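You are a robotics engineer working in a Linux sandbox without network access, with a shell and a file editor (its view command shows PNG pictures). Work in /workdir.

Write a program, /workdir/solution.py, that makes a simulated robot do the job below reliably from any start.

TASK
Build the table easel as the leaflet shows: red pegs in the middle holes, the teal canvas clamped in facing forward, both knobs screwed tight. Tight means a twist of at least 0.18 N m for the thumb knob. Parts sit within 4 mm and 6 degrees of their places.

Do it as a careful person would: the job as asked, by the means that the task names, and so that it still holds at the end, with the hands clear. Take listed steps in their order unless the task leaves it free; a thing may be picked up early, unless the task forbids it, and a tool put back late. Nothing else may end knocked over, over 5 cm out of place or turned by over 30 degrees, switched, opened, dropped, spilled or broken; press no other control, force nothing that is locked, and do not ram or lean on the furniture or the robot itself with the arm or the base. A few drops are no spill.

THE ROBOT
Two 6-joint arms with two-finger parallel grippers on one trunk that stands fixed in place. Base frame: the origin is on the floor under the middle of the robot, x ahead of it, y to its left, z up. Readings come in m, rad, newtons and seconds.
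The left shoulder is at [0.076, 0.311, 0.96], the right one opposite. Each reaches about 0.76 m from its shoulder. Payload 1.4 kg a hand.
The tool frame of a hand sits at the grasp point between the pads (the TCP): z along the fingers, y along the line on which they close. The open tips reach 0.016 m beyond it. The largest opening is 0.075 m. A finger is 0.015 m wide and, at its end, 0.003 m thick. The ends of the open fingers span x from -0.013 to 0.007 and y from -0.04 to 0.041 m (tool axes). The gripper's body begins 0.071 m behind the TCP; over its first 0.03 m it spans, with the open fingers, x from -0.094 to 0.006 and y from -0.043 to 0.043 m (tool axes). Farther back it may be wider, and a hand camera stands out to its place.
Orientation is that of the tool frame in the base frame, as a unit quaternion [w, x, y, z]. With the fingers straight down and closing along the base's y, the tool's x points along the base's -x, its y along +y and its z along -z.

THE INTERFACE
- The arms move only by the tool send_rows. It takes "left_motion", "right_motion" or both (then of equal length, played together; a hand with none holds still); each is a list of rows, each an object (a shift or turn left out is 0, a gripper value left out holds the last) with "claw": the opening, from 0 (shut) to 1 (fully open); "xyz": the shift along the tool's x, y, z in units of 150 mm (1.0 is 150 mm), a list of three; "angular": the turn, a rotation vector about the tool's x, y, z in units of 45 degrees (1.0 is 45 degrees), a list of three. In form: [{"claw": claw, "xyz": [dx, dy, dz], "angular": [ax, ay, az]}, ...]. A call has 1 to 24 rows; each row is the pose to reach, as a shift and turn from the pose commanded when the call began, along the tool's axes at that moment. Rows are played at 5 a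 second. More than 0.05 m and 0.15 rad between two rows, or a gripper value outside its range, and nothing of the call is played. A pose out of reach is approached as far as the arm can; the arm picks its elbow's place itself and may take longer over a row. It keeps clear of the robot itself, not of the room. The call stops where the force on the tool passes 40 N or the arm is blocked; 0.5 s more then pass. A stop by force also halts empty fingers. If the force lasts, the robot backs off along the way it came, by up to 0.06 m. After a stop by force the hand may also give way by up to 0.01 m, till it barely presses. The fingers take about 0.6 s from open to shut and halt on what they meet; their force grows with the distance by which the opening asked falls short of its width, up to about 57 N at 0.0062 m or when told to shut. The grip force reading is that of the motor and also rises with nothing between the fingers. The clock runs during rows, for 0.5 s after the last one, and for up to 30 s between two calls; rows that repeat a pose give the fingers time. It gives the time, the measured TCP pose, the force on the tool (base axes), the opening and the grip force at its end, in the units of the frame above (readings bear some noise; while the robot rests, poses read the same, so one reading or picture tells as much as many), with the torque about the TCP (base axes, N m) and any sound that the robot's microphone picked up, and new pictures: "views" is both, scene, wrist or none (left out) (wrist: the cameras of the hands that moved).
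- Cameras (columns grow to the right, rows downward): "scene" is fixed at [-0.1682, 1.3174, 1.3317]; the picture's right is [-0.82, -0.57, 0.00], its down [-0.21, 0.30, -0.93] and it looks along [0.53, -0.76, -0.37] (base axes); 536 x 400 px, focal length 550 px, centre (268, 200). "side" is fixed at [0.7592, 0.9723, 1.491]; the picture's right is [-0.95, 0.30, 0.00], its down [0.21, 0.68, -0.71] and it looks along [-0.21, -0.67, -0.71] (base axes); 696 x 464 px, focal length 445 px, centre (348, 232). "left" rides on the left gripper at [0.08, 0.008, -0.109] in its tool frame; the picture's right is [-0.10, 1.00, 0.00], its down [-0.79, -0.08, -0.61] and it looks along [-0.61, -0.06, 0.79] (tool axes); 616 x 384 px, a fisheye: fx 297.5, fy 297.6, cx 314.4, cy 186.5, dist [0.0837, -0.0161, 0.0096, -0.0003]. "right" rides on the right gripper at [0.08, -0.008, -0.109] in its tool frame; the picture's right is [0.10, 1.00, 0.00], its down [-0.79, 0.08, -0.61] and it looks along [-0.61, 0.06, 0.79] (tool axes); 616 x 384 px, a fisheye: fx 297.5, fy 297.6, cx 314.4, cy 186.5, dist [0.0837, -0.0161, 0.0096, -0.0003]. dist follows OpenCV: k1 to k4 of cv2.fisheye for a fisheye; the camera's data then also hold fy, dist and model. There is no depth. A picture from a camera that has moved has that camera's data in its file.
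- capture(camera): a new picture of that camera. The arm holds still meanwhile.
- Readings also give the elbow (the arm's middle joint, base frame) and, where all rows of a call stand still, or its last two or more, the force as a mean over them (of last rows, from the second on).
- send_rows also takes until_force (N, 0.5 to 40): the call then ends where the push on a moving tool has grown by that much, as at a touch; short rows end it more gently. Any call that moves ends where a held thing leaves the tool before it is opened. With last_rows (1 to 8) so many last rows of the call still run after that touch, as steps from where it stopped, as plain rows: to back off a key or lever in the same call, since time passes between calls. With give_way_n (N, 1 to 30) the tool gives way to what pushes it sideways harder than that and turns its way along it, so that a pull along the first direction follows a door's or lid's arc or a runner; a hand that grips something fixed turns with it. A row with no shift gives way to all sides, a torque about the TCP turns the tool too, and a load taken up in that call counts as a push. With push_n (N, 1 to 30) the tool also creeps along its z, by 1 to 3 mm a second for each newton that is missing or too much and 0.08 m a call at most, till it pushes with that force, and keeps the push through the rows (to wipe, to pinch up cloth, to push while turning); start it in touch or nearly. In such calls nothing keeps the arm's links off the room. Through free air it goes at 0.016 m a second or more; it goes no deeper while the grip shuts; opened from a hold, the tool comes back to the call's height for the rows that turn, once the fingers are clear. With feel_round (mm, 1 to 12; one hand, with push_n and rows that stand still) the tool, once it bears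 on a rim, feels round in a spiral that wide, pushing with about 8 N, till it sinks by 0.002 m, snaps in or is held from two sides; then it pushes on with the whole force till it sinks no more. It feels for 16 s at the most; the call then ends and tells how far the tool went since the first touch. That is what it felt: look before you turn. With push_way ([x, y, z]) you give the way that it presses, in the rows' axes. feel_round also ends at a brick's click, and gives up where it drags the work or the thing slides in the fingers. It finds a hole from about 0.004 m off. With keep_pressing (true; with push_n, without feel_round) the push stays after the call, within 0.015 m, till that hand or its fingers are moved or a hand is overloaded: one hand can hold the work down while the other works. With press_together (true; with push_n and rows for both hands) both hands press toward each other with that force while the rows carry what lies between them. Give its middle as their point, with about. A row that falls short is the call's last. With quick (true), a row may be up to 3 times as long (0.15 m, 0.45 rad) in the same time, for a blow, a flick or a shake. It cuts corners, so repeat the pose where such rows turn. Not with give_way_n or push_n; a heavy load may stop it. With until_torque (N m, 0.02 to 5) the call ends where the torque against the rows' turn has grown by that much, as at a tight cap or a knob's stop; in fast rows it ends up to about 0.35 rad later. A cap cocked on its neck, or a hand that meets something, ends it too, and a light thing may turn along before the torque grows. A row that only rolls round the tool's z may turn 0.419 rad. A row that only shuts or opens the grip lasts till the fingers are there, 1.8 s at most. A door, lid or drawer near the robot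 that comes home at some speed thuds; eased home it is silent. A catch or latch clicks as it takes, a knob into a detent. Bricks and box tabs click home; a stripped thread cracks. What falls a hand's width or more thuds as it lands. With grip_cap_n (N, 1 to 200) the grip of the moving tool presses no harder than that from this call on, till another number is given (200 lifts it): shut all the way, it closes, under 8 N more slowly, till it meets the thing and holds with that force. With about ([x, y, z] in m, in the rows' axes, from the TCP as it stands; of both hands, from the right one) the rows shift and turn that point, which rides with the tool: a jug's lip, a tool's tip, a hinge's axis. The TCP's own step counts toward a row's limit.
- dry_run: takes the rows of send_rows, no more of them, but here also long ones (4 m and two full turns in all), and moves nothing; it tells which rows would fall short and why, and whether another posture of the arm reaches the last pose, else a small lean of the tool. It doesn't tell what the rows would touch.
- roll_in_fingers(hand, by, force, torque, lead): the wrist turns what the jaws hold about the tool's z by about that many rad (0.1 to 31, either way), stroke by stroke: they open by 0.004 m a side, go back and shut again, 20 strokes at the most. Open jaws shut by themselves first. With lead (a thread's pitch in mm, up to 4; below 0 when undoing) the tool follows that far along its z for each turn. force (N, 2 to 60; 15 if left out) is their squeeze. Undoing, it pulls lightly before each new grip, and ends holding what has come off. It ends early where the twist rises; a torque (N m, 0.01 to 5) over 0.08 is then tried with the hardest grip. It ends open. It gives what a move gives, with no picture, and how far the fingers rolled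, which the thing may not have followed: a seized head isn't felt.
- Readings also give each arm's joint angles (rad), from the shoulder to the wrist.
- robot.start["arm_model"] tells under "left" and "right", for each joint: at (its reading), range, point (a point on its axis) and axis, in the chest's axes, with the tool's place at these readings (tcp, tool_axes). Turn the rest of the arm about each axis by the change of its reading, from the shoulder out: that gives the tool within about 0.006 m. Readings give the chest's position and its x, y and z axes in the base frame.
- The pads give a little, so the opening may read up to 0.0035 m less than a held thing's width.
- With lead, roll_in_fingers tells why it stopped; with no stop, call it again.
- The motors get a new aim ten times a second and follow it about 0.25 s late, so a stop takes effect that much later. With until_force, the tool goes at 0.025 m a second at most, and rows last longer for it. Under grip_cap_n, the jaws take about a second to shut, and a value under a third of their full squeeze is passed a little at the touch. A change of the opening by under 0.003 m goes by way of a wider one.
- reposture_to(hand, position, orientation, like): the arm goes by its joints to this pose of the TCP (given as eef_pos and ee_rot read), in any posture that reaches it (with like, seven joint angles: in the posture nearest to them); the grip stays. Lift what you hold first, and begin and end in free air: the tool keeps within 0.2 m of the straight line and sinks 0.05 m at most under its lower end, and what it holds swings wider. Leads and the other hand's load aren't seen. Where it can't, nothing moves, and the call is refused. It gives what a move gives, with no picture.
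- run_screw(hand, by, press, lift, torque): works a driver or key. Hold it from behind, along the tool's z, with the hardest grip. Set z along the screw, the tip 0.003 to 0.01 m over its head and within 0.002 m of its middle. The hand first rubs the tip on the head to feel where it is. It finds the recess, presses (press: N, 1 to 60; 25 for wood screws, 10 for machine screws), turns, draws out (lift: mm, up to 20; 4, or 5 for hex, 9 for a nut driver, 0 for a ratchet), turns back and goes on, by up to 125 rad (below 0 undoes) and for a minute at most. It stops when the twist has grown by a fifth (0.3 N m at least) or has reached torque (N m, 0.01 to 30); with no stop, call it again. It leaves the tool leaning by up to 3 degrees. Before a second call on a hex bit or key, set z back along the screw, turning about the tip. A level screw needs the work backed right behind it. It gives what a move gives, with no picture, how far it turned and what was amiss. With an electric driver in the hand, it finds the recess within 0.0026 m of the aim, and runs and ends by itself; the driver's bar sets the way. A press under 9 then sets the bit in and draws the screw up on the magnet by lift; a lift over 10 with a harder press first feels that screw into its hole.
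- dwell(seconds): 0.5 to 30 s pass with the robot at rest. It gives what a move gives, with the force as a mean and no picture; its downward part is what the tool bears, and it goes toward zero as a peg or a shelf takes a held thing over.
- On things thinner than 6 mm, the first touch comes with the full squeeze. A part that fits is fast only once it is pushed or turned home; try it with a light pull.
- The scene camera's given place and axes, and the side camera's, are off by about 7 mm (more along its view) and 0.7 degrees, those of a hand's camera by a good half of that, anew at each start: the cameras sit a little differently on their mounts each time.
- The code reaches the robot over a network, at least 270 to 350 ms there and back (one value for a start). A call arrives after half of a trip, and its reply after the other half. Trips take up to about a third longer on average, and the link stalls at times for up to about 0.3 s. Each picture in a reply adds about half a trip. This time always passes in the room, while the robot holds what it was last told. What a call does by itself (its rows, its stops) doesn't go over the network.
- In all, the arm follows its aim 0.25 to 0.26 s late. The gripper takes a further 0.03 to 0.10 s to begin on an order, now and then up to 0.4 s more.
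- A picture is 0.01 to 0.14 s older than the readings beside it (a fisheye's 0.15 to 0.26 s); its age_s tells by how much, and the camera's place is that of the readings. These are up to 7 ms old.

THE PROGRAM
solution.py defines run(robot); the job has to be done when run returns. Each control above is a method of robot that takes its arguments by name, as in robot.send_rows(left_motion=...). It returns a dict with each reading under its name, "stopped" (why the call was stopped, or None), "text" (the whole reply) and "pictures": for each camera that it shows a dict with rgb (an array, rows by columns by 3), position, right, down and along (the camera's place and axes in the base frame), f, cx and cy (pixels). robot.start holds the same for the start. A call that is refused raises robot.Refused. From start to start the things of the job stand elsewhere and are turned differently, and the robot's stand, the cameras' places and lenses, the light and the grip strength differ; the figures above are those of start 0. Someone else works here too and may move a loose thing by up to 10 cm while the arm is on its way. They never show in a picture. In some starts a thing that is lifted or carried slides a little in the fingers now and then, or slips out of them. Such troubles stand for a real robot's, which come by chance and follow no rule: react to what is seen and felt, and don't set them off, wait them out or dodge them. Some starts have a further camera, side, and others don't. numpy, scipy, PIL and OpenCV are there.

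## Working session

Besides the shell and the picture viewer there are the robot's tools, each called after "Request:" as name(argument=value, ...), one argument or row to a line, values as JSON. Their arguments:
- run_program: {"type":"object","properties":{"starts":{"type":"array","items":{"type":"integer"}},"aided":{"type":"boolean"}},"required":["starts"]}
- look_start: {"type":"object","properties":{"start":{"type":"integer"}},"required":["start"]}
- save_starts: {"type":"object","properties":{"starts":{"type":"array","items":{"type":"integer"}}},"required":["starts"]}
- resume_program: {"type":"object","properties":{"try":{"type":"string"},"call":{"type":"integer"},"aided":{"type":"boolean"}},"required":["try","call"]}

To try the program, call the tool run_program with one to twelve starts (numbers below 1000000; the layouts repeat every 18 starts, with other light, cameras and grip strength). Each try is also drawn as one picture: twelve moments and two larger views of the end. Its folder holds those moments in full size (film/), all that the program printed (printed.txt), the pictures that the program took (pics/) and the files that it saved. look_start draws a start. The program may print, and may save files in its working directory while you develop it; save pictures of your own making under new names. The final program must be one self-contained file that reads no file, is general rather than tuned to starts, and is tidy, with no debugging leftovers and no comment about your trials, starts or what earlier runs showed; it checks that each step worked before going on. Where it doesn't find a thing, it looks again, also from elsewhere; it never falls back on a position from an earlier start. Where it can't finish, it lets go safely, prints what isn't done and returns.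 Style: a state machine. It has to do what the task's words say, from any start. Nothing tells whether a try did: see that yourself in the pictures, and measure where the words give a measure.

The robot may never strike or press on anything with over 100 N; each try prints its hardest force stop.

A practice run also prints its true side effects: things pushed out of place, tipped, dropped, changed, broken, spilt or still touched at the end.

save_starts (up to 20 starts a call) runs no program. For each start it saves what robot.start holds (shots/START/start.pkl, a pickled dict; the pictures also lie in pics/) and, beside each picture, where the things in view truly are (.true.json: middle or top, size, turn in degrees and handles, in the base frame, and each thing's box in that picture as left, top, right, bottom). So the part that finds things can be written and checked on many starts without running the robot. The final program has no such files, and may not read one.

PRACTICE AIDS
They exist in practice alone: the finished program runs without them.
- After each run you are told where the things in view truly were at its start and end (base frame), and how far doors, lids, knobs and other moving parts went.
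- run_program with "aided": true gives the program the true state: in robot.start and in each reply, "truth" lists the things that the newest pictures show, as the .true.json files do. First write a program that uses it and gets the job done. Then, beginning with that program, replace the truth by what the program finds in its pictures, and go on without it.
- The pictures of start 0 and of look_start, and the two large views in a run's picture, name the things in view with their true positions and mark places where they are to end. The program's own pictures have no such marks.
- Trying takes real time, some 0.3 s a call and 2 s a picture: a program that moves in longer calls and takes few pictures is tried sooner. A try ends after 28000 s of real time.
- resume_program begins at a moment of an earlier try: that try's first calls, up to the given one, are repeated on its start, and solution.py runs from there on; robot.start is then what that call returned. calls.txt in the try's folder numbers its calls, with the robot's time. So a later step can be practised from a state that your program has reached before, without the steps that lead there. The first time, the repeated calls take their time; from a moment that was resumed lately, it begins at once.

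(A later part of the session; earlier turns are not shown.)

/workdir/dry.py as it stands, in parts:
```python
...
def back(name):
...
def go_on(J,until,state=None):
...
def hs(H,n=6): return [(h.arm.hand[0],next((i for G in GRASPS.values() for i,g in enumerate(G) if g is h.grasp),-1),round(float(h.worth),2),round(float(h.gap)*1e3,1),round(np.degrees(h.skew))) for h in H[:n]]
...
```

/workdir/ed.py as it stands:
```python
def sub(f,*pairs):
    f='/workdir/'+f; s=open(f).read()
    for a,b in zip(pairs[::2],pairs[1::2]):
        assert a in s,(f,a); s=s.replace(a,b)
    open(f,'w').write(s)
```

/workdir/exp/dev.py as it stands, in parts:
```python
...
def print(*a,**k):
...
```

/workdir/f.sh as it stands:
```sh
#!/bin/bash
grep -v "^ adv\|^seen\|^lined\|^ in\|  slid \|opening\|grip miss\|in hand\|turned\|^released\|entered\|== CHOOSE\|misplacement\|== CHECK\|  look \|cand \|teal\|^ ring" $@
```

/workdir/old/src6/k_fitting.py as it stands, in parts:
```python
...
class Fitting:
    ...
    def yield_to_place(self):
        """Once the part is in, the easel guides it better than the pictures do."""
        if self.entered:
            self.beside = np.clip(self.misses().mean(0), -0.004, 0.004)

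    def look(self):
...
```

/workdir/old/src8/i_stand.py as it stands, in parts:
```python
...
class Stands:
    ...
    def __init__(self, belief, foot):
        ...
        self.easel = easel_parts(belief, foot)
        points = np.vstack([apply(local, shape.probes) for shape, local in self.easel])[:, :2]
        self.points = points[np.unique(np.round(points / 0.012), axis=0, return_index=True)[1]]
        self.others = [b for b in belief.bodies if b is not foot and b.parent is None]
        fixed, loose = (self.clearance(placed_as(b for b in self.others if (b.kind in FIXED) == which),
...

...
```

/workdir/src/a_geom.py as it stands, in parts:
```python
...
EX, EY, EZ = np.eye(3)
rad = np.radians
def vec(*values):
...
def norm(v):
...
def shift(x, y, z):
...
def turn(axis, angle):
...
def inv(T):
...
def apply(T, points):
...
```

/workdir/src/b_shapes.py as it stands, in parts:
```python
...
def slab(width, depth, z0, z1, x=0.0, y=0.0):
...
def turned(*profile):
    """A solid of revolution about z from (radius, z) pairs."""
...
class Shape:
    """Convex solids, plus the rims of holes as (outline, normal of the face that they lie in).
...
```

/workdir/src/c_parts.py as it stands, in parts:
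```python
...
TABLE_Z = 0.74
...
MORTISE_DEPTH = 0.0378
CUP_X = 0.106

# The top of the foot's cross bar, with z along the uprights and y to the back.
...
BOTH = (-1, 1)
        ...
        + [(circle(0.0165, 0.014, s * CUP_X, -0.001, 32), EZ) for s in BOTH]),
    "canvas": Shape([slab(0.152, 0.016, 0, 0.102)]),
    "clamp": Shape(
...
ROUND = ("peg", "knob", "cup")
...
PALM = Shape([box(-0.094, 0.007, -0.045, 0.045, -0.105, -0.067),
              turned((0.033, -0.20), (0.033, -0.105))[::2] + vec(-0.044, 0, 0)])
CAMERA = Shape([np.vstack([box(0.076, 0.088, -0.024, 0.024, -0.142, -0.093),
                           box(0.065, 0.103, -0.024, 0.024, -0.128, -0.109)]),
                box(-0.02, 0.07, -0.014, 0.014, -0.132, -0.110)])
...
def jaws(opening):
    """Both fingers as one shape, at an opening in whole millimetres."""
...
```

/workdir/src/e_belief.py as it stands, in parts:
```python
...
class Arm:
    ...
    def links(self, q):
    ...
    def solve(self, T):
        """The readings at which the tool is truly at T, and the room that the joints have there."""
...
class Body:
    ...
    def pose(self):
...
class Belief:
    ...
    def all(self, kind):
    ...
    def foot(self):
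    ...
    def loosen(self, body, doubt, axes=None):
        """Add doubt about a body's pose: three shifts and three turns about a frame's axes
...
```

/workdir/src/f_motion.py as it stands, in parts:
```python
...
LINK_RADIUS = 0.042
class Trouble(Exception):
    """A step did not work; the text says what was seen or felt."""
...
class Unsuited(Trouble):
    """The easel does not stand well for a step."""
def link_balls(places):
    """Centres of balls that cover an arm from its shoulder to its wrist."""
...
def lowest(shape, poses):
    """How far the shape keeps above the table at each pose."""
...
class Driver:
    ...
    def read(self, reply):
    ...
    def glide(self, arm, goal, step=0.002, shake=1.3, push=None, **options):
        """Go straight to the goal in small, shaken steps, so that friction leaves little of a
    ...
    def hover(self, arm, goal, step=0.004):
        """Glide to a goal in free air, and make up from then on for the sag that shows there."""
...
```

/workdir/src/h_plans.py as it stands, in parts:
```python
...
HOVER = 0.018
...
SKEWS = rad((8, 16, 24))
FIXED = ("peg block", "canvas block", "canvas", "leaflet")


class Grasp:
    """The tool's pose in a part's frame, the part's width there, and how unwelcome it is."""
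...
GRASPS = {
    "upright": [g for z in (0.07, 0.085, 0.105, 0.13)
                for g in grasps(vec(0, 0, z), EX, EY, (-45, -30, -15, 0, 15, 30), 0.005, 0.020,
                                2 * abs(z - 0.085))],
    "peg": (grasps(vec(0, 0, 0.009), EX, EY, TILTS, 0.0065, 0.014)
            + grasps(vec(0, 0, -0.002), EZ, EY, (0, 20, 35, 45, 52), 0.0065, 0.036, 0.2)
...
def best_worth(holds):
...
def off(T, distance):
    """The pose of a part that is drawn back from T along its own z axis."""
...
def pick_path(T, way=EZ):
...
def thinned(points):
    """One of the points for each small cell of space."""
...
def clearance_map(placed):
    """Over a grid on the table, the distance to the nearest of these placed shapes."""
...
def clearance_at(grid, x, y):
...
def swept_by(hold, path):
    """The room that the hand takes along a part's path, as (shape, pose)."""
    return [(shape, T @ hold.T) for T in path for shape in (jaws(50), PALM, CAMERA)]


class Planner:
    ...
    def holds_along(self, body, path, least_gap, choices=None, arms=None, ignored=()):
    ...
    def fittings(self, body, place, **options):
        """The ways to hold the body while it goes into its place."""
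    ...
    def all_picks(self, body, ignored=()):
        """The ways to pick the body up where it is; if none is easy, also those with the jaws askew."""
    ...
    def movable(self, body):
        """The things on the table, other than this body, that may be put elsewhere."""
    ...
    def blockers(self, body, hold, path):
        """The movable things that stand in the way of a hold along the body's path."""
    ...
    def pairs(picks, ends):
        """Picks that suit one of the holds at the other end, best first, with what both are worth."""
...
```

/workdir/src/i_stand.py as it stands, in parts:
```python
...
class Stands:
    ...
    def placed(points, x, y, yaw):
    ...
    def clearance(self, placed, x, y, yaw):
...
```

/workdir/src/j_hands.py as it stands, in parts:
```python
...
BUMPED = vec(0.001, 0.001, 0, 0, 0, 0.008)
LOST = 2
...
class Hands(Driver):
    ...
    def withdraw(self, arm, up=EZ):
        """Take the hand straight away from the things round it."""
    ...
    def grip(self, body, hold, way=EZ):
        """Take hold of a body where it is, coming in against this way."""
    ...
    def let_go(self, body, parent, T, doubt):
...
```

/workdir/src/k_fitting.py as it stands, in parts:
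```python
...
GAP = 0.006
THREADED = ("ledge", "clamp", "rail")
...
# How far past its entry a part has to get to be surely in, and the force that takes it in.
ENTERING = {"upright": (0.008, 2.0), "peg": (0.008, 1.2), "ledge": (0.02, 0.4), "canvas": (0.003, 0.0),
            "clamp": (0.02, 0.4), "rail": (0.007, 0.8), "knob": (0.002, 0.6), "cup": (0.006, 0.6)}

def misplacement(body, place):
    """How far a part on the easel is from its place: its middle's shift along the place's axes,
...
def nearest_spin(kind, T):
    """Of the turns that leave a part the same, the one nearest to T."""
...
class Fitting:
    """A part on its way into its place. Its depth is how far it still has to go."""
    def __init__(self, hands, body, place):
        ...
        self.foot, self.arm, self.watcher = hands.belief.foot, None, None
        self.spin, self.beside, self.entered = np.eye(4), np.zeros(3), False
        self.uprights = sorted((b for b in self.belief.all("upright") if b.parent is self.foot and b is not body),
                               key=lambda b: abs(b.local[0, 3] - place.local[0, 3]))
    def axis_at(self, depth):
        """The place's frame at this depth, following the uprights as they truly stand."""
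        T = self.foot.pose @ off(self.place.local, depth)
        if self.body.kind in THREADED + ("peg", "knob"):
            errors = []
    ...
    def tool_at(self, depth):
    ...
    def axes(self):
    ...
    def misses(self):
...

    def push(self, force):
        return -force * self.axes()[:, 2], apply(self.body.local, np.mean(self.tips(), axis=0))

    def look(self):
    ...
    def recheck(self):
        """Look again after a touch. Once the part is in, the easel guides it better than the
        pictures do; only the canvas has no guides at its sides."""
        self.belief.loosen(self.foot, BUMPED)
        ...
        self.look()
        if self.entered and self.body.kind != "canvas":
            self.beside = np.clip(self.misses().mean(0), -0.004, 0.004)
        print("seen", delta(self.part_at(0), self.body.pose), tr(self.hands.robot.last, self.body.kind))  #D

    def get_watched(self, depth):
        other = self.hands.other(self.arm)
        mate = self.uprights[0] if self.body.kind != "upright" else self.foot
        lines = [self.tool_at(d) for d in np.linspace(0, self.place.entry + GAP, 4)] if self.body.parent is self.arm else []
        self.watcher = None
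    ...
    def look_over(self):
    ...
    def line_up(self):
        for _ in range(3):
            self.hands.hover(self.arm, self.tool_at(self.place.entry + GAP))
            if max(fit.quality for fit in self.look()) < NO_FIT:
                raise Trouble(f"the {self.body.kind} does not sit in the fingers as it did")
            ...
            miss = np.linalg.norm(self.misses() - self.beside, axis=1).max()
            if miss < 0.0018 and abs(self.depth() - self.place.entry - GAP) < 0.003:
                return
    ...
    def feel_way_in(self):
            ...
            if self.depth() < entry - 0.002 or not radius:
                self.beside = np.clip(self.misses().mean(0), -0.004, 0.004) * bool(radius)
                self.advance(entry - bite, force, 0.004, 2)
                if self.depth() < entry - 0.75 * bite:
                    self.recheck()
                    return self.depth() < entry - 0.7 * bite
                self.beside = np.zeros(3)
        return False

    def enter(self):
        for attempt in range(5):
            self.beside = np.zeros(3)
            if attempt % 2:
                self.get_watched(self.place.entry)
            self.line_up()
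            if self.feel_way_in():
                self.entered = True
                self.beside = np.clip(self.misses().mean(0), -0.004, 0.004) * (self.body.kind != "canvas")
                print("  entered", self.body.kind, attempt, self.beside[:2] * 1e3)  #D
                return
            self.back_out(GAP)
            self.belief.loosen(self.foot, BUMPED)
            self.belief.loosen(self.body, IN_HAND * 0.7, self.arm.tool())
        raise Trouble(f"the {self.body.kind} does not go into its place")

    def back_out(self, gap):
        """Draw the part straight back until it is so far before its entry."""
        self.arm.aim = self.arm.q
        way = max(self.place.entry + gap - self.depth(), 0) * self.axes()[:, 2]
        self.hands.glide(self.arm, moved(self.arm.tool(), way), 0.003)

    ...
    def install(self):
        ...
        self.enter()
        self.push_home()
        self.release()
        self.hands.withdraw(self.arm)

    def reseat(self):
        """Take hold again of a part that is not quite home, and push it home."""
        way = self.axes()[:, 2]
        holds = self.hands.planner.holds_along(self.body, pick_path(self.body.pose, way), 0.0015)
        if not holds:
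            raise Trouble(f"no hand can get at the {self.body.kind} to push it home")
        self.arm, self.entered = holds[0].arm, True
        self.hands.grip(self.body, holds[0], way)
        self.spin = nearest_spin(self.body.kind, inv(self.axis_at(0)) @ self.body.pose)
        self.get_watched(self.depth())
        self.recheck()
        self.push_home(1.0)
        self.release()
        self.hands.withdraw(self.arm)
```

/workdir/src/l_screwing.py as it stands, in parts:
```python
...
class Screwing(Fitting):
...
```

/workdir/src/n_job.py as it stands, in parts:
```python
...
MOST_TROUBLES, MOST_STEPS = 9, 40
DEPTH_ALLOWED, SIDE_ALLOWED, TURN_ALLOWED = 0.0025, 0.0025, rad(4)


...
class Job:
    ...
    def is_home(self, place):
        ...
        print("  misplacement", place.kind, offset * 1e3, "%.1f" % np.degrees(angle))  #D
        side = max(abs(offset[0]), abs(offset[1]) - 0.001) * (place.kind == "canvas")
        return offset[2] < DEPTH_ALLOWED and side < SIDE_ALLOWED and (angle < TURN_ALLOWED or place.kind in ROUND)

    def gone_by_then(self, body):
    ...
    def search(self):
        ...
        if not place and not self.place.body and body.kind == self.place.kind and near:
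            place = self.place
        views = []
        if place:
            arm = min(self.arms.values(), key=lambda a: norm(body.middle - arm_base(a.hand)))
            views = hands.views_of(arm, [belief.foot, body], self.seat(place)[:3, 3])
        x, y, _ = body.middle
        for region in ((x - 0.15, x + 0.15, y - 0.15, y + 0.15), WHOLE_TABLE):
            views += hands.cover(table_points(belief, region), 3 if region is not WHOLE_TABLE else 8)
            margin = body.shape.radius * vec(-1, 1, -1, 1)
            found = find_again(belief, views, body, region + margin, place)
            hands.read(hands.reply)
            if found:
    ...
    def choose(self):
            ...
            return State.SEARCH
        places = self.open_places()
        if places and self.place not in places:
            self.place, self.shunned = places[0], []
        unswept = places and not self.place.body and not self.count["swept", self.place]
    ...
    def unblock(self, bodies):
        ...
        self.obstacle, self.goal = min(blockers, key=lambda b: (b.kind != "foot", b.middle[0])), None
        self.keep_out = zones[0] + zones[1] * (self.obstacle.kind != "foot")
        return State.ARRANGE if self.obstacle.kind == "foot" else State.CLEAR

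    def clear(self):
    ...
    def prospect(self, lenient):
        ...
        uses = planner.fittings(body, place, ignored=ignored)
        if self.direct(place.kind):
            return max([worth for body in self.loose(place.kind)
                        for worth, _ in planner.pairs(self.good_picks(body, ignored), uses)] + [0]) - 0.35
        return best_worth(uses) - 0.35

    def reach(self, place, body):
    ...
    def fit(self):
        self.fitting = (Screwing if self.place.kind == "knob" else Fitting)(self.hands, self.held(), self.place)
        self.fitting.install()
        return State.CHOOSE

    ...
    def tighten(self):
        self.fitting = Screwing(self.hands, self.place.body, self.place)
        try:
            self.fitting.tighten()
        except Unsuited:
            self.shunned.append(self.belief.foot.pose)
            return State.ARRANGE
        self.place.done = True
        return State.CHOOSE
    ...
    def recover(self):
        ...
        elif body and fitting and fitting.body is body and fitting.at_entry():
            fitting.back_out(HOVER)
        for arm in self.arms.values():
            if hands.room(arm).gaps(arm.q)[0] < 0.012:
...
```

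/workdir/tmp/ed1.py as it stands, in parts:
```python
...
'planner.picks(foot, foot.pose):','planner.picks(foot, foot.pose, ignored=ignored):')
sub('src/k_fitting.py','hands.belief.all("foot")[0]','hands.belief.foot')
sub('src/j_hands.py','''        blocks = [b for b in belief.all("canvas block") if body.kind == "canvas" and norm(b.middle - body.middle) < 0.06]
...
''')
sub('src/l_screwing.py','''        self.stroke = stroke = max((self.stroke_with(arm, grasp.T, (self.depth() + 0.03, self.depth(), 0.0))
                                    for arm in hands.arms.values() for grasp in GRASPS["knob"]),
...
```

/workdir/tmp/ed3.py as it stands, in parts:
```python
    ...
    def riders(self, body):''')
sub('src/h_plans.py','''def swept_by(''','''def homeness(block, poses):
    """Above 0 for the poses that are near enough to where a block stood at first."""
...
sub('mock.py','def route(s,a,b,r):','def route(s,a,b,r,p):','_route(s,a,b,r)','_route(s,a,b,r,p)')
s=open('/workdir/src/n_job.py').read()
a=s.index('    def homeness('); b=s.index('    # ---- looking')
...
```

```bash
cd /workdir; cat > t1.py <<'E'
from ed import sub
sub('src/k_fitting.py',
'''"ledge": (0.02, 0.4), "canvas": (0.003, 0.0),
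            "clamp": (0.02, 0.4), "rail": (0.007, 0.8), "knob": (0.002, 0.6), "cup": (0.006, 0.6)}''',
'''"ledge": (0.02, 0.4), "clamp": (0.02, 0.4),
            "rail": (0.007, 0.8), "knob": (0.002, 0.6), "cup": (0.006, 0.6)}''',
"""        self.spin, self.beside, self.entered = np.eye(4), np.zeros(3), False
""","""        self.spin, self.beside, self.entered, self.clear = np.eye(4), np.zeros(3), False, place.entry + GAP
""",
'''        """The place's frame at this depth, following the uprights as they truly stand."""
        T = self.foot.pose @ off(self.place.local, depth)
''','''        """The place's frame at this depth, following the ledge or the uprights as they truly stand."""
        T = self.foot.pose @ off(self.place.local, depth)
        if self.body.kind == "cup":
            return self.belief.all("ledge")[0].pose @ shift(np.sign(self.place.local[0, 3]) * CUP_X, -0.001, depth)
''',
'''        """Look again after a touch. Once the part is in, the easel guides it better than the
        pictures do; only the canvas has no guides at its sides."""''','''        """Look again after a touch. Once the part is in, the easel guides it better than the
        pictures do."""''',
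"""        if self.entered and self.body.kind != "canvas":
            self.beside = np.clip(self.misses().mean(0), -0.004, 0.004)
""","""        if self.entered:
            self.beside = self.leeway()
""",
"""    def push(self, force):
""","""    def leeway(self):
        return np.clip(self.misses().mean(0), -0.004, 0.004)

    def push(self, force):
""",
"""        mate = self.uprights[0] if self.body.kind != "upright" else self.foot
        lines = [self.tool_at(d) for d in np.linspace(0, self.place.entry + GAP, 4)]""","""        mate = {"upright": [self.foot], "cup": self.belief.all("ledge")}.get(self.body.kind, self.uprights)[0]
        lines = [self.tool_at(d) for d in np.linspace(0, self.clear, 4)]""",
"""            self.hands.hover(self.arm, self.tool_at(self.place.entry + GAP))
""","""            self.hands.hover(self.arm, self.tool_at(self.clear))
""",
"""abs(self.depth() - self.place.entry - GAP) < 0.003""","""abs(self.depth() - self.clear) < 0.003""",
"""                self.beside = np.clip(self.misses().mean(0), -0.004, 0.004) * bool(radius)
""","""                self.beside = self.leeway() * bool(radius)
""",
"""                self.entered = True
                self.beside = np.clip(self.misses().mean(0), -0.004, 0.004) * (self.body.kind != "canvas")
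""","""                self.entered, self.beside = True, self.leeway()
""",
"""            self.back_out(GAP)
""","""            self.back_out(self.clear)
""",
'''    def back_out(self, gap):
        """Draw the part straight back until it is so far before its entry."""
        self.arm.aim = self.arm.q
        way = max(self.place.entry + gap - self.depth(), 0) * self.axes()[:, 2]
''','''    def back_out(self, depth):
        """Draw the part straight back to this depth."""
        self.arm.aim, self.entered = self.arm.q, False
        way = max(depth - self.depth(), 0) * self.axes()[:, 2]
''',
"""            self.recheck()
            if self.depth() < 0.0015:
                return

    def release(self):
        \"\"\"Let go of the part on the easel, where it may still drop, and see where it rests.\"\"\"
        hands, body, belief = self.hands, self.body, self.belief
        depth = max(self.depth(), 0.0)
        hands.let_go(body, self.foot, self.axis_at(depth) @ nearest_spin(body.kind, inv(self.axis_at(0)) @ body.pose),
                     np.zeros(6))
        self.place.body = body
        belief.loosen(body, (0.0015, 0.0015, 0.0015 + min(depth, 0.005), 0.015, 0.015, 0.01), body.pose)
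        belief.loosen(self.foot, BUMPED)
        self.look()
""","""            self.recheck()
            if self.depth() < -0.0055:
                self.back_out(self.clear)
                raise Trouble(f"the {self.body.kind} meets nothing at its place")
            if self.depth() < 0.0015:
                return

    def resting(self):
        \"\"\"Where the part will rest once it is let go, and the doubt about that.\"\"\"
        depth, spin = max(self.depth(), 0.0), nearest_spin(self.body.kind, inv(self.axis_at(0)) @ self.body.pose)
        sag = 0.05 if self.body.kind in THREADED else 0.015
        return self.axis_at(depth) @ spin, (0.0015, 0.0015, 0.0015 + min(depth, 0.005), sag, 0.015, 0.01)

    def release(self):
        \"\"\"Let go of the part on the easel, take the hand away and see where the part rests.\"\"\"
        hands, body, belief = self.hands, self.body, self.belief
        T, doubt = self.resting()
        hands.let_go(body, self.foot, T, np.zeros(6))
        self.place.body, body.missed = body, 1
        hands.withdraw(self.arm, self.axes()[:, 2] if body.kind == "canvas" else EZ)
        belief.loosen(body, doubt, body.pose)
        belief.loosen(self.foot, BUMPED)
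        self.look()
""",
"""        self.push_home()
        self.release()
        self.hands.withdraw(self.arm)

    def reseat(self):
        \"\"\"Take hold again of a part that is not quite home, and push it home.\"\"\"
        way = self.axes()[:, 2]
        holds = self.hands.planner.holds_along(self.body, pick_path(self.body.pose, way), 0.0015)
        if not holds:
            raise Trouble(f"no hand can get at the {self.body.kind} to push it home")
        self.arm, self.entered = holds[0].arm, True
        self.hands.grip(self.body, holds[0], way)
        self.spin = nearest_spin(self.body.kind, inv(self.axis_at(0)) @ self.body.pose)
        self.get_watched(self.depth())
        self.recheck()
        self.push_home(1.0)
        self.release()
        self.hands.withdraw(self.arm)""",
'''        self.push_home()
        self.release()

    def regrip(self, choices=None):
        way = self.axes()[:, 2]
        holds = self.hands.planner.holds_along(self.body, pick_path(self.body.pose, way), 0.0008, choices)
        if not holds:
            raise Unsuited(f"no hand can get at the {self.body.kind} to push it home")
        self.arm, self.entered = holds[0].arm, True
        self.hands.grip(self.body, holds[0], way)
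        self.spin = nearest_spin(self.body.kind, inv(self.axis_at(0)) @ self.body.pose)
        self.get_watched(self.depth())

    def reseat(self):
        """Take hold again of a part that is not quite home, and push it home."""
        self.regrip()
        self.recheck()
        self.push_home(1.0)
        self.release()


class Leaning(Fitting):
    """Stands the canvas on the ledge, midway between the lip and the uprights, and leans it back."""

    STANCE = shift(0, -0.0025, 0) @ turn(EX, -rad(1.5))

    def tips(self):
        return [vec(s * CANVAS_X, 0, 0) for s in BOTH]

    def depth(self):
        return apply(inv(self.axis_at(0)) @ self.body.pose, self.tips())[:, 2].max()

    def leeway(self):
        return np.zeros(3)

    def enter(self):
        """Lower the canvas. While it lands on the lip, its far end is turned more to the uprights."""
        side = np.sign(inv(self.body.local)[0, 3])
        near, landings = shift(side * CANVAS_X, 0, 0), 0
        for attempt in range(6):
            swing = turn(EZ, -side * rad(0.5 + 0.8 * landings))
            self.spin = shift(0, 0.001 * landings, 0) @ near @ swing @ inv(near) @ self.STANCE
            if not self.watcher or attempt == 3:
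                self.get_watched(self.place.entry)
            self.line_up()
            self.hands.glide(self.arm, self.tool_at(-0.0025), 0.002, push=self.push(0.3))
            if self.depth() > 0.001:
                self.advance(0.0, 0.5, 0.003, 2)
            self.recheck()
            if self.depth() < 0.002 and abs(self.misses()[0, 0]) < 0.0016 + 0.0003 * attempt:
                self.entered = True
                return
            landings += self.depth() >= 0.002
            self.back_out(self.clear)
        raise Trouble("the canvas does not come down behind the ledge's lip")

    def push_home(self, harder=0.0):
        """The canvas needs no push."""

    def resting(self):
        return self.body.pose, (0.001, 0.002, 0.001, 0.04, 0.01, 0.015)

    def reseat(self):
        """Take the canvas by a strip that stands out beside an upright, and stand it anew."""
        aside = misplacement(self.body, self.place)[0][0]
        self.regrip([Grasp(shift(-aside * (aside * g.T[0, 3] < 0), 0, 0) @ g.T, g.width, g.cost - aside * g.T[0, 3] * 300)
                     for g in GRASPS["canvas"]])
        if self.belief.all("clamp")[0].parent is self.foot:
            self.clear = 0.003
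        self.back_out(self.clear)
        self.enter()
        self.release()''')
sub('src/c_parts.py',"CUP_X = 0.106\n","CUP_X, CANVAS_X = 0.106, 0.076\n","slab(0.152, 0.016, 0, 0.102)","slab(2 * CANVAS_X, 0.016, 0, 0.102)")
sub('src/l_screwing.py',"""        self.release()
        self.hands.withdraw(self.arm)
""","""        self.release()
""")
sub('src/n_job.py',
"""DEPTH_ALLOWED, SIDE_ALLOWED, TURN_ALLOWED = 0.0025, 0.0025, rad(4)
""","""SHIFT_ALLOWED = 0.0028
TURN_ALLOWED = {"upright": rad(4), "ledge": rad(6), "canvas": rad(3.5), "clamp": rad(4), "rail": rad(4)}
FITTINGS = {"canvas": Leaning, "knob": Screwing}
""",
"""        side = max(abs(offset[0]), abs(offset[1]) - 0.001) * (place.kind == "canvas")
        return offset[2] < DEPTH_ALLOWED and side < SIDE_ALLOWED and (angle < TURN_ALLOWED or place.kind in ROUND)
""","""        away = norm(offset) - 0.0004 if place.kind == "canvas" else offset[2]
        return away < SHIFT_ALLOWED and angle < TURN_ALLOWED.get(place.kind, rad(12))

    def fitting_of(self, body, place):
        self.fitting = FITTINGS.get(place.kind, Fitting)(self.hands, body, place)
        return self.fitting
""",
"""        places = self.open_places()
        if places and self.place not in places:
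""","""        for place in self.places:
            if place.kind == "canvas" and place.done and not self.is_home(place) and self.count["reseated", place] < 4:
                place.done = False
        places = self.open_places()
        if places and self.place not in places:
""",
"""        self.fitting = (Screwing if self.place.kind == "knob" else Fitting)(self.hands, self.held(), self.place)
        self.fitting.install()
""","""        self.fitting_of(self.held(), self.place).install()
""",
"""        place = self.place
        self.fitting = Fitting(self.hands, place.body, place)
        if not self.is_home(place):
            self.fitting.look_over()
        if self.is_home(place) or self.count["reseated", place] == 3:
            place.done = True
        elif place.body.missed < LOST:
            self.count["reseated", place] += 1
            self.fitting.reseat()
        return State.CHOOSE
""","""        place, earlier = self.place, self.places[self.places.index(self.place) - 1]
        fitting = self.fitting_of(place.body, place)
        if place.body.missed or not self.is_home(place):
            fitting.look_over()
        if place.body.missed and not self.count["searched", place]:
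            self.count["searched", place] += 1
            place.body.missed = LOST
        elif self.is_home(place) or self.count["reseated", place] >= 4:
            place.done, place.body.missed = True, 0
        elif place.kind != "clamp" or self.is_home(earlier) or self.count["reseated", earlier] >= 4:
            self.count["reseated", place] += 1
            fitting.reseat()
        return State.CHOOSE
""",
"""        self.fitting = Screwing(self.hands, self.place.body, self.place)
        try:
            self.fitting.tighten()
""","""        try:
            self.fitting_of(self.place.body, self.place).tighten()
""",
"""            fitting.back_out(HOVER)
""","""            fitting.back_out(fitting.place.entry + HOVER)
""")
E
python3 t1.py; ./f.sh tmp/dry8.txt | cut -c1-170 | tail -32
```

```text
== ARRANGE peg 3 call 89 t 249 cpu 454
   way 1 [ 378.7  298.5] 90 2 []
== FETCH peg 3 call 89 t 249 cpu 472
  fetch peg 0.74 True
== ARRANGE peg 3 call 89 t 249 cpu 474
   way 1 [ 378.7  298.5] 90 2 []
== FETCH peg 3 call 89 t 249 cpu 494
  fetch peg 0.74 True
== ARRANGE peg 3 call 89 t 249 cpu 495
   way 1 [ 378.7  298.5] 90 2 []
== FETCH peg 3 call 89 t 249 cpu 515
  fetch peg 0.74 True
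== ARRANGE peg 3 call 89 t 249 cpu 517
   way 1 [ 378.7  298.5] 90 2 []
== FETCH peg 3 call 89 t 249 cpu 536
  fetch peg 0.74 True
== ARRANGE peg 3 call 89 t 249 cpu 537
   way 1 [ 378.7  298.5] 90 2 []
== FETCH peg 3 call 89 t 249 cpu 556
  fetch peg 0.74 True
== ARRANGE peg 3 call 89 t 249 cpu 558
   way 1 [ 378.7  298.5] 90 2 []
== FETCH peg 3 call 89 t 249 cpu 580
  fetch peg 0.74 True
== ARRANGE peg 3 call 89 t 249 cpu 582
   way 1 [ 378.7  298.5] 90 2 []
== FETCH peg 3 call 89 t 249 cpu 607
  fetch peg 0.74 True
== ARRANGE peg 3 call 89 t 249 cpu 609
   way 1 [ 378.7  298.5] 90 2 []
== LEAVE peg 3 call 89 t 249 cpu 635
Not done: peg, ledge, canvas, clamp, rail, knob, knob, cup, cup
```

```bash
cd /workdir; export OMP_NUM_THREADS=1 OPENBLAS_NUM_THREADS=1; cat src/i_stand.py | sed -n 1,135p; cat tmp/t1.py; ./f.sh tmp/dry8.txt | cut -c1-170 | awk '/FETCH peg 3/{f=1} f' | head -14; ./f.sh tmp/dry16.txt | cut -c1-170 | grep -n Trouble | head;  ./f.sh tmp/dry17.txt | cut -c1-170 | grep -n Trouble | head
```

```text
from h_plans import *

# ---------------------------------------------------------------- where the easel should stand

STAND_STEP, STAND_TURN = 0.015, rad(10)
RADII, YAWS = np.arange(0.24, 0.80, 0.02), np.arange(37) * STAND_TURN


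def stands_before(arm):
    """Poses of the foot straight ahead of the arm, at each of the radii and yaws."""
    x, y, _ = arm_base(arm.hand)
    return np.array([flat(x + r, y, TABLE_Z, yaw) for r in RADII for yaw in YAWS])


def stand_index(arm, x, y, yaw):
    """Where among those radii and yaws a stand lies, as the arm sees it."""
    dx, dy = x - arm_base(arm.hand)[0], y - arm_base(arm.hand)[1]
    return [(np.hypot(dx, dy) - RADII[0]) / 0.02, (yaw - np.arctan2(dy, dx)) % (2 * np.pi) / STAND_TURN]


class Reach:
    """How well each arm reaches a place of the easel with its tools, wherever the easel stands.
    An arm's zone is the room that has to stay free for picking the part up."""

    def __init__(self, tools, zones):
        self.zones = zones
        self.tables = {arm: np.maximum(fitting_worth(arm, its, stands_before(arm)), -0.2).reshape(len(RADII), -1)
                       for arm, its in tools.items() if its}

    def at(self, stands):
        worth = np.full(stands.x.shape, -0.2)
        for arm, table in self.tables.items():
            index = stand_index(arm, stands.x, stands.y, stands.yaw)
            blocked = stands.touching(self.zones[arm]) if self.zones.get(arm) else 0
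            worth = np.maximum(worth, ndimage.map_coordinates(table, index, order=1, cval=-0.2) - 0.5 * blocked)
        return worth.ravel()


def can_hold(arm, easel, feet, tools, margin):
    """For each pose of the foot and each of these tools on it, whether the arm gets there with
    its links clear of the easel, which is given as (shape, pose on the foot)."""
    Q, spare = arm.solve(feet[:, None] @ tools)
    good = spare > 0.07 + 3 * margin
    T = feet[np.nonzero(good)[0]]
    balls = (link_balls(arm.links(Q[good])[1]) - T[:, None, :3, 3]) @ T[:, :3, :3]
    needed = LINK_RADIUS + TRAVEL_GAP + margin
    good[good] = np.all([shape.gap(apply(inv(local), balls), 2 * needed).min(1) > needed
                         for shape, local in easel], axis=0)
    return good


def easel_parts(belief, foot):
    return [(b.shape, inv(foot.pose) @ b.pose) for b in belief.bodies if b is foot or b.parent is foot]


class Stands:
    """A lattice of poses of the easel on the table, with the cheapest way to slide it to each."""

    def __init__(self, belief, foot):
        (x, y), yaw = foot.pose[:2, 3], yaw_of(foot.pose)
        axes = [at + STAND_STEP * np.arange(min(round((low - at) / STAND_STEP), 0),
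                                            max(round((high - at) / STAND_STEP), 0) + 1)
                for at, low, high in ((x, 0.30, 0.62), (y, -0.1, 0.55))]
        self.x, self.y, self.yaw = np.meshgrid(*axes, yaw + np.arange(36) * STAND_TURN, indexing="ij")
        self.start = np.argmin(np.hypot(self.x - x, self.y - y) + np.abs(self.yaw - yaw))
        self.easel = easel_parts(belief, foot)
        self.points = thinned(np.vstack([apply(local, shape.probes) for shape, local in self.easel])[:, :2])
        self.others = [b for b in belief.bodies if b is not foot and b.parent is None]
        fixed, loose = (self.clearance(placed_as(b for b in self.others if (b.kind in FIXED) == which),
                                       self.x, self.y, self.yaw) for which in (True, False))
        ends = self.placed(oblong(0.226, 0.205, 0)[:, :2], self.x, self.y, self.yaw)
        self.overhang = belief.table.depth(np.stack([*ends, np.full(ends[0].shape, TABLE_Z)], -1)).max(-1)
        self.room = np.minimum(fixed, loose)
        toll = (1 + 6 * np.clip(1 - self.room / 0.025, 0, 1) ** 2 + 40 * (loose < 0.005)
                + 60 * np.maximum(self.overhang, 0))
        allowed = ((fixed > min(0.008, fixed.flat[self.start] - 0.003))
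                   & (self.overhang < max(0.04, self.overhang.flat[self.start] + 0.005)))
        holds = self.holds(belief.arms.values())
        self.cost, self.before = dijkstra(self.graph(toll + 3 / (1 + holds.sum(-1)), allowed, holds),
                                          indices=self.start, return_predecessors=True)

    @staticmethod
    def placed(points, x, y, yaw):
        cos, sin = np.cos(yaw)[..., None], np.sin(yaw)[..., None]
        return (x[..., None] + cos * points[:, 0] - sin * points[:, 1],
                y[..., None] + sin * points[:, 0] + cos * points[:, 1])

    def clearance(self, placed, x, y, yaw):
        grid = clearance_map(placed)
        return np.array([clearance_at(grid, *self.placed(self.points, *row)).min(-1)
                         for row in zip(x, y, yaw)])

    def touching(self, placed):
        """At which stands the easel comes near these placed shapes."""
        return self.clearance(placed, self.x, self.y, self.yaw) < 0.012

    def holds(self, arms):
        """For each stand, which of the holds on the foot an arm can have there."""
        standing = shift(0, 0, TABLE_Z)
        easel = [(shape, standing @ local) for shape, local in self.easel]
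        tools = np.array([g.T for g in GRASPS["foot"] if hand_gaps(
            np.array(pick_path(standing)) @ g.T, opening_for(g.width, 0.007), easel, True).min() > 0.003])
        free = clearance_at(clearance_map(placed_as(b for b in self.others if b.kind in FIXED)),
                            *self.placed(tools[:, :2, 3], self.x, self.y, self.yaw)) > 0.04
        holds = []
        for arm in arms:
            table = can_hold(arm, self.easel, stands_before(arm), tools, 0.008)
            r, yaw = np.round(stand_index(arm, self.x, self.y, self.yaw)).astype(int)
            holds.append(table[np.clip(r, 0, len(RADII) - 1) * len(YAWS) + yaw] & free)
        return np.concatenate(holds, -1)

    def graph(self, toll, allowed, holds):
        index = np.arange(toll.size).reshape(toll.shape)
        holds = np.packbits(holds, -1).reshape(toll.size, -1)
        holds[self.start] = 255
        edges = []
        for step in itertools.product((-1, 0, 1), repeat=3):
            a, b = index.ravel(), np.roll(index, step, (0, 1, 2)).ravel()
            length = np.hypot(np.hypot(self.x.flat[a] - self.x.flat[b], self.y.flat[a] - self.y.flat[b]),
                              0.12 * STAND_TURN * step[2])
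            use = allowed.flat[a] & allowed.flat[b] & (length < 0.05) & (a != b) & (holds[a] & holds[b]).any(1)
            edges.append((a[use], b[use], (length * (toll.flat[a] + toll.flat[b]) / 2)[use]))
        a, b, cost = map(np.concatenate, zip(*edges))
        return sparse.csr_matrix((cost, (a, b)), (toll.size,) * 2)

    def ways(self, reaches, shunned, keep_out):
        """The ways to stands that suit the first of the places to come; first those that suit
        the longest run of them. Stands near the shunned poses or the placed shapes are left out."""
        x, y, yaw = self.x.ravel(), self.y.ravel(), self.yaw.ravel()
        worth = np.array([reach.at(self) for reach in reaches])
        run = np.cumprod(np.clip(worth / 0.55, 0, 1), axis=0)
        merit = (3 * run[0] + 0.6 * (run * worth).sum(0) - 0.5 * self.cost - 1.2 * np.abs(y - 0.15)
                 - 50 * np.maximum(self.overhang.ravel() + 0.005, 0)
                 - 40 * np.maximum(0.02 - self.room.ravel(), 0))
        merit[(worth[0] < 0.3) | (self.overhang.ravel() > 0.02)] = -np.inf
exec(open('dry.py').read().split("if __name__")[0])
J=back(sys.argv[1]); t0=_time.process_time()
go_on(J,lambda j,s:j.count['troubles',j.place]>3 or _time.process_time()-t0>250)
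== FETCH peg 3 call 54 t 167 cpu 350
  fetch peg 0.80 False
== ARRANGE peg 3 call 54 t 167 cpu 352
   way 17 [ 377.0  298.0] 90 2 []
  slide left 32 8 of 17
  easel at [  -1.8    0.0    0.0    0.0    0.0    0.5]
  slide left 55 10 of 10
  easel at [   0.5   -1.7    0.0    0.0    0.0    0.4]
== FETCH peg 3 call 89 t 249 cpu 372
  fetch peg 0.74 True
== ARRANGE peg 3 call 89 t 249 cpu 373
   way 1 [ 378.7  298.5] 90 2 []
== FETCH peg 3 call 89 t 249 cpu 391
  fetch peg 0.74 True
60:Trouble while trying to pick up the next part: no hand can bring the ledge to its place
40:Trouble while trying to pick up the next part: no hand can bring the ledge to its place
```

```bash
cd /workdir; export OMP_NUM_THREADS=1 OPENBLAS_NUM_THREADS=1; sed -n 135,170p src/i_stand.py; for s in 16 17; do ./f.sh tmp/dry$s.txt | cut -c1-170 | tail -14; done; cat > t1.py <<'E'
exec(open('dry.py').read().split("if __name__")[0])
J=back('8_F3'); P=J.planner
go_on(J,lambda j,s:s is State.FETCH and j.arranged)
b=J.loose('peg')[0]; print(b.pose[:3,3]*1e3,b.pose[2,2], J.belief.foot.pose[:3,3]*1e3)
print('picks',hs(P.all_picks(b))); pk=P.all_picks(b,P.movable(b)); print('lenient',hs(pk)); print('uses',hs(P.fittings(b,J.place),12))
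for h in pk[:5]: print([x.kind for x in P.blockers(b,h,pick_path(b.pose))])
for x in J.belief.bodies: print(x.kind,x.middle*1e3)
E
timeout 500 python3 t1.py | tail -32
```

```text
        merit[(worth[0] < 0.3) | (self.overhang.ravel() > 0.02)] = -np.inf
        merit[self.touching(keep_out).ravel()] = -np.inf
        while True:
            for T in shunned:
                merit[(np.hypot(x - T[0, 3], y - T[1, 3]) < 0.035) & (np.abs(wrap(yaw - yaw_of(T))) < 0.3)] = -np.inf
            nodes = [int(np.argmax(merit))]
            if not np.isfinite(merit[nodes[0]]):
                return
            while nodes[0] != self.start:
                nodes.insert(0, self.before[nodes[0]])
            way = np.column_stack([x[nodes], y[nodes], np.unwrap(yaw[nodes])])
            way[1:-1] = (way[:-2] + 2 * way[1:-1] + way[2:]) / 4
            way = [flat(a, b, TABLE_Z, c) for a, b, c in way]
            shunned = way[-1:]
            yield way

    def in_the_way(self, way):
        """The loose parts that the easel would run into."""
        x, y, yaw = np.array([[(T[0, 3], T[1, 3], yaw_of(T))] for T in way[1:] + way[-1:]]).transpose(2, 0, 1)
        return [body for body in self.others
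                if body.kind not in FIXED and self.clearance(placed_as([body]), x, y, yaw).min() < 0.004]


def sliding_hold(planner, foot, path, ignored=()):
    """The hold on the foot that takes it farthest along the path, and how many poses that is;
    None if there is none."""
    rest = planner.belief.placed([foot, *ignored])
    easel, path, found = easel_parts(planner.belief, foot), np.array(path), []
    for hold in planner.picks(foot, foot.pose, ignored=ignored):
        gaps = Room(hold.arm, hold.opening(0.007), rest).gaps(hold.arm.solve(path @ hold.T)[0], True)
        good = can_hold(hold.arm, easel, path, hold.T[None], 0.0)[:, 0] & (gaps > 0.008)
        count = int(np.cumprod(good[1:]).sum()) + 1
        if count > 1:
            found.append((count * (1 + (count == len(path))) + 4 * hold.worth, hold, count))
    return max(found, key=lambda item: item[0])[1:] if found else None
  fetch knob 0.98 True
== ARRANGE knob 9 call 303 t 870 cpu 1295
   way 1 [ 421.7  145.9] 74 2 []
== FETCH knob 9 call 303 t 870 cpu 1303
  fetch knob 0.98 True
== ARRANGE knob 9 call 303 t 870 cpu 1304
   way 1 [ 421.7  145.9] 74 2 []
== FETCH knob 9 call 303 t 870 cpu 1314
  fetch knob 0.98 True
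== ARRANGE knob 9 call 303 t 870 cpu 1315
   way 1 [ 421.7  145.9] 74 2 []
== LEAVE knob 9 call 303 t 870 cpu 1324
   route 3 9.1 s [   6.9   30.0]
Not done: knob, cup, cup
== FETCH cup 11 call 342 t 988 cpu 1563
  fetch cup 0.72 True
== ARRANGE cup 11 call 342 t 988 cpu 1564
   way 1 [ 397.5  151.8] -46 2 []
== FETCH cup 11 call 342 t 988 cpu 1571
  fetch cup 0.72 True
== ARRANGE cup 11 call 342 t 988 cpu 1572
   way 1 [ 397.5  151.8] -46 2 []
== FETCH cup 11 call 342 t 988 cpu 1578
  fetch cup 0.72 True
== ARRANGE cup 11 call 342 t 988 cpu 1578
   way 1 [ 397.5  151.8] -46 2 []
== LEAVE cup 11 call 342 t 988 cpu 1583
Not done: cup
  slid [  -0.0    0.0   -0.0    0.0   -0.0   -0.0] [   2.8  -11.9    9.1   -9.1    0.0    4.9]
  slid [  -0.0    0.0   -0.0    0.0    0.0   -0.0] [   2.8  -11.9    9.1   -9.1    0.0    4.9]
  slid [  -0.0    0.0   -0.0    0.0    0.0   -0.0] [   2.8  -11.9    9.1   -9.1    0.0    4.9]
  slid [   0.6   -2.1    1.4   -0.7   -0.1    0.4] [   0.8   -3.6    2.7   -2.7    0.0    1.5]
  easel at [   0.5   -1.7    0.0    0.0    0.0    0.4]
== CHOOSE peg 3 call 35 t 82 cpu 33
== FETCH peg 3 call 35 t 82 cpu 33
[ 657.9  170.3  747.0] 1.5710268121845538e-12 [ 378.7  298.5  740.0]
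picks []
lenient [('l', 20, 0.79, 7.0, 0), ('l', 22, 0.79, 7.0, 0), ('l', 24, 0.78, 7.0, 0), ('l', 26, 0.78, 7.0, 0), ('l', 24, 0.26, 7.0, 0)]
uses [('l', 9, 0.74, 3.0, 0), ('l', 9, 0.73, 2.0, 0), ('l', 9, 0.72, 2.0, 0), ('l', 9, 0.72, 2.0, 0), ('l', 9, 0.71, 2.0, 0), ('l', 7, 0.23, 1.4, 0), ('l', 9, 0.18, 3.0, 0)]
['foot']
['foot']
['foot']
['foot']
['foot']
foot [ 378.7  298.5  769.4]
upright [ 372.4  248.5  888.4]
peg [ 659.0  172.0  747.0]
cup [ 694.0  -17.0  754.0]
upright [ 371.6  348.5  888.4]
peg [ 390.5  248.6  827.3]
cup [ 380.0  -64.0  754.0]
ledge [ 414.0  677.0  750.0]
canvas [ 565.0   82.0  797.0]
clamp [ 401.0  103.0  748.5]
rail [ 436.0   22.0  746.0]
knob [ 294.0  124.0  750.0]
knob [ 317.0  -33.0  750.0]
peg block [ 512.0  -75.0  753.0]
canvas block [ 565.0   82.0  753.0]
leaflet [ 673.8  604.2  872.5]
```

```bash
cd /workdir; export OMP_NUM_THREADS=1 OPENBLAS_NUM_THREADS=1; cat > t1.py <<'E'
from ed import sub
sub('src/h_plans.py','''    """The room that the hand takes along a part's path, as (shape, pose)."""
    return [(shape, T @ hold.T) for T in path for shape in (jaws(50), PALM, CAMERA)]
''','''    """The room that the hand takes along a part's path, and the arm at its start, as (shape, pose)."""
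    balls = link_balls(hold.arm.links(hold.arm.solve(path[0] @ hold.T)[0])[1])
    return ([(shape, T @ hold.T) for T in path for shape in (jaws(50), PALM, CAMERA)]
            + [(LINK_PIECE, shift(*ball)) for ball in balls if ball[2] < TABLE_Z + EASEL_HEIGHT + LINK_RADIUS])
''','''FIXED = ("peg block", "canvas block", "canvas", "leaflet")
''','''FIXED = ("peg block", "canvas block", "canvas", "leaflet")
EASEL_HEIGHT = 0.29
LINK_PIECE = Shape([turned((LINK_RADIUS, -LINK_RADIUS), (LINK_RADIUS, LINK_RADIUS))[::2]])
''')
sub('src/i_stand.py',"""        self.points = thinned(np.vstack([apply(local, shape.probes) for shape, local in self.easel])[:, :2])
""","""        points = np.vstack([apply(local, shape.probes) for shape, local in self.easel])
        self.points, self.tall = thinned(points[:, :2]), thinned(points[points[:, 2] > 0.04, :2])
""","""    def clearance(self, placed, x, y, yaw):
        grid = clearance_map(placed)
        return np.array([clearance_at(grid, *self.placed(self.points, *row)).min(-1)
                         for row in zip(x, y, yaw)])
""","""    def clearance(self, placed, x, y, yaw, tall=False):
        grid, points = clearance_map(placed), self.tall if tall else self.points
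        return np.array([clearance_at(grid, *self.placed(points, *row)).min(-1) for row in zip(x, y, yaw)])
""","""        return self.clearance(placed, self.x, self.y, self.yaw) < 0.012
""","""        return np.minimum(*(self.clearance([(shape, T) for shape, T in placed if (lowest(shape, T[None]) > 0.045) == tall],
                                           self.x, self.y, self.yaw, tall) for tall in (False, True))) < 0.012
""")
sub('src/n_job.py',"""        if self.direct(place.kind):
            return max([worth for body in self.loose(place.kind)
                        for worth, _ in planner.pairs(self.good_picks(body, ignored), uses)] + [0]) - 0.35
        return best_worth(uses) - 0.35
""","""        if place.body or best_worth(uses) < 0.35:
            return best_worth(uses) - 0.35
        picks = [pick for body in self.loose(place.kind) for pick in self.good_picks(body, self.loose_parts(body))]
        if self.direct(place.kind):
            return max([worth for worth, _ in planner.pairs(picks, uses)] + [0]) - 0.35
        return best_worth(picks) - 0.25
""","""        self.keep_out = zones[0] + zones[1] * (self.obstacle.kind != "foot")
        return State.ARRANGE if self.obstacle.kind == "foot" else State.CLEAR
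""","""        if self.obstacle.kind == "foot":
            self.keep_out = zones[0]
            return self.stand_elsewhere()
        self.keep_out = zones[0] + zones[1]
        return State.CLEAR

    def stand_elsewhere(self):
        self.shunned.append(self.belief.foot.pose)
        return State.ARRANGE
""","""            self.shunned.append(self.belief.foot.pose)
            return State.ARRANGE
        self.place.done""","""            return self.stand_elsewhere()
        self.place.done""",
"""            self.count["reseated", place] += 1
            fitting.reseat()
""","""            self.count["reseated", place] += 1
            try:
                fitting.reseat()
            except Unsuited:
                if self.prospect(lenient=False) < 0:
                    return self.stand_elsewhere()
                raise
""")
E
python3 t1.py; (timeout 550 python3 tmp/t1.py 8_F3 > tmp/o8.txt 2>&1 &  timeout 550 python3 tmp/t1.py 16_F9 > tmp/o16.txt 2>&1; timeout 200 python3 tmp/t1.py 17_F11 > tmp/o17.txt 2>&1; wait); for s in 8 16 17; do echo "--- $s"; ./f.sh tmp/o$s.txt | cut -c1-150 | grep -v "SWEEP\|far \[\]" | tail -42; done
```

```text
--- 8
== SURVEY peg 3 call 0 t 167 cpu 2
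== FETCH peg 3 call 0 t 167 cpu 2
  fetch peg 0.80 False
== ARRANGE peg 3 call 0 t 167 cpu 4
   way 13 [ 467.0  373.0] 10 2 []
  slide left 52 11 of 13
   route 4 1.2 s [  20.2    5.7]
  easel at [   1.8   -1.7    0.0    0.0    0.0   -0.4]
  slide left 9 3 of 3
   route 5 6.1 s [  28.4    6.1]
  easel at [   2.3    0.6    0.0    0.0    0.0   -0.3]
== FETCH peg 3 call 31 t 73 cpu 43
  fetch peg 0.75 True
  take peg 0.79 left 20 skew 0 [ 495.0  255.6  747.0]
   route 5 4.0 s [   9.5   10.4]
== FETCH peg 3 call 44 t 110 cpu 50
  fetch peg 0.75 False
  take peg 0.99 left 9 skew 0 
== FIT peg 3 call 49 t 125 cpu 52
   route 5 5.9 s [  23.2    4.0]
Trouble while trying to put the held part into its place: the peg meets nothing at its place
   at push_home:210 < install:236 < fit:424
== RECOVER peg 3 call 58 t 157 cpu 59
== FIT peg 3 call 60 t 162 cpu 60
   route None 4.5 s [  30.0   26.3]
Trouble while trying to put the held part into its place: the peg meets nothing at its place
   at push_home:210 < install:236 < fit:424
== RECOVER peg 3 call 70 t 195 cpu 67
== PUT_DOWN peg 3 call 72 t 201 cpu 68
   route 4 3.1 s [  -5.4   20.2]
== FETCH peg 3 call 80 t 224 cpu 73
  fetch peg 0.75 False
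  take peg 0.95 left 7 skew 0 
== FIT peg 3 call 85 t 236 cpu 74
Trouble while trying to put the held part into its place: the peg meets nothing at its place
   at push_home:210 < install:236 < fit:424
== RECOVER peg 3 call 91 t 256 cpu 75
== FIT peg 3 call 92 t 260 cpu 75
Trouble while trying to put the held part into its place: the peg meets nothing at its place
   at push_home:210 < install:236 < fit:424
== RECOVER peg 3 call 98 t 277 cpu 76
--- 16
    found = find_again(belief, views, body, region + margin, place)
  File "/workdir/src/ga_finding.py", line 161, in find_again
    on_easel = place and find_on_easel(belief, views, place, depths)
                         ~~~~~~~~~~~~~^^^^^^^^^^^^^^^^^^^^^^^^^^^^^^
  File "/workdir/src/ga_finding.py", line 137, in find_on_easel
    evidence, lines = support(belief, views, place.kind, T, ON_EASEL)
                      ~~~~~~~^^^^^^^^^^^^^^^^^^^^^^^^^^^^^^^^^^^^^^^^
  File "/workdir/src/ga_finding.py", line 109, in support
    fits = [belief.fit(view, body) for view in views]
            ~~~~~~~~~~^^^^^^^^^^^^
  File "/workdir/src/e_belief.py", line 248, in fit
    camera = self.camera(view)
  File "/workdir/src/e_belief.py", line 239, in camera
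    arm = self.arms[view.hand]
                    ^^^^^^^^^
AttributeError: 'types.SimpleNamespace' object has no attribute 'hand'

== RECOVER cup 10 call 104 t 296 cpu 100
== SEARCH cup 10 call 104 t 296 cpu 100
Trouble while trying to look for a thing that is not where it was: 'types.SimpleNamespace' object has no attribute 'hand'
Traceback (most recent call last):
  File "/workdir/src/n_job.py", line 47, in run
    state = getattr(self, state.name.lower())()
  File "/workdir/src/n_job.py", line 144, in search
    found = find_again(belief, views, body, region + margin, place)
  File "/workdir/src/ga_finding.py", line 161, in find_again
    on_easel = place and find_on_easel(belief, views, place, depths)
                         ~~~~~~~~~~~~~^^^^^^^^^^^^^^^^^^^^^^^^^^^^^^
  File "/workdir/src/ga_finding.py", line 137, in find_on_easel
    evidence, lines = support(belief, views, place.kind, T, ON_EASEL)
                      ~~~~~~~^^^^^^^^^^^^^^^^^^^^^^^^^^^^^^^^^^^^^^^^
  File "/workdir/src/ga_finding.py", line 109, in support
    fits = [belief.fit(view, body) for view in views]
            ~~~~~~~~~~^^^^^^^^^^^^
  File "/workdir/src/e_belief.py", line 248, in fit
    camera = self.camera(view)
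  File "/workdir/src/e_belief.py", line 239, in camera
    arm = self.arms[view.hand]
                    ^^^^^^^^^
AttributeError: 'types.SimpleNamespace' object has no attribute 'hand'

== RECOVER cup 10 call 110 t 318 cpu 109
--- 17
    on_easel = place and find_on_easel(belief, views, place, depths)
                         ~~~~~~~~~~~~~^^^^^^^^^^^^^^^^^^^^^^^^^^^^^^
  File "/workdir/src/ga_finding.py", line 137, in find_on_easel
    evidence, lines = support(belief, views, place.kind, T, ON_EASEL)
                      ~~~~~~~^^^^^^^^^^^^^^^^^^^^^^^^^^^^^^^^^^^^^^^^
  File "/workdir/src/ga_finding.py", line 109, in support
    fits = [belief.fit(view, body) for view in views]
            ~~~~~~~~~~^^^^^^^^^^^^
  File "/workdir/src/e_belief.py", line 248, in fit
    camera = self.camera(view)
  File "/workdir/src/e_belief.py", line 239, in camera
    arm = self.arms[view.hand]
                    ^^^^^^^^^
AttributeError: 'types.SimpleNamespace' object has no attribute 'hand'

== RECOVER cup 11 call 67 t 193 cpu 86
== SEARCH cup 11 call 67 t 193 cpu 86
   route 4 4.3 s [  30.0   20.4]
   route 4 6.8 s [  20.1   30.0]
Trouble while trying to look for a thing that is not where it was: 'types.SimpleNamespace' object has no attribute 'hand'
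Traceback (most recent call last):
  File "/workdir/src/n_job.py", line 47, in run
    state = getattr(self, state.name.lower())()
  File "/workdir/src/n_job.py", line 144, in search
    found = find_again(belief, views, body, region + margin, place)
  File "/workdir/src/ga_finding.py", line 161, in find_again
    on_easel = place and find_on_easel(belief, views, place, depths)
                         ~~~~~~~~~~~~~^^^^^^^^^^^^^^^^^^^^^^^^^^^^^^
  File "/workdir/src/ga_finding.py", line 137, in find_on_easel
    evidence, lines = support(belief, views, place.kind, T, ON_EASEL)
                      ~~~~~~~^^^^^^^^^^^^^^^^^^^^^^^^^^^^^^^^^^^^^^^^
  File "/workdir/src/ga_finding.py", line 109, in support
    fits = [belief.fit(view, body) for view in views]
            ~~~~~~~~~~^^^^^^^^^^^^
  File "/workdir/src/e_belief.py", line 248, in fit
    camera = self.camera(view)
  File "/workdir/src/e_belief.py", line 239, in camera
    arm = self.arms[view.hand]
                    ^^^^^^^^^
AttributeError: 'types.SimpleNamespace' object has no attribute 'hand'

== RECOVER cup 11 call 77 t 242 cpu 108
```

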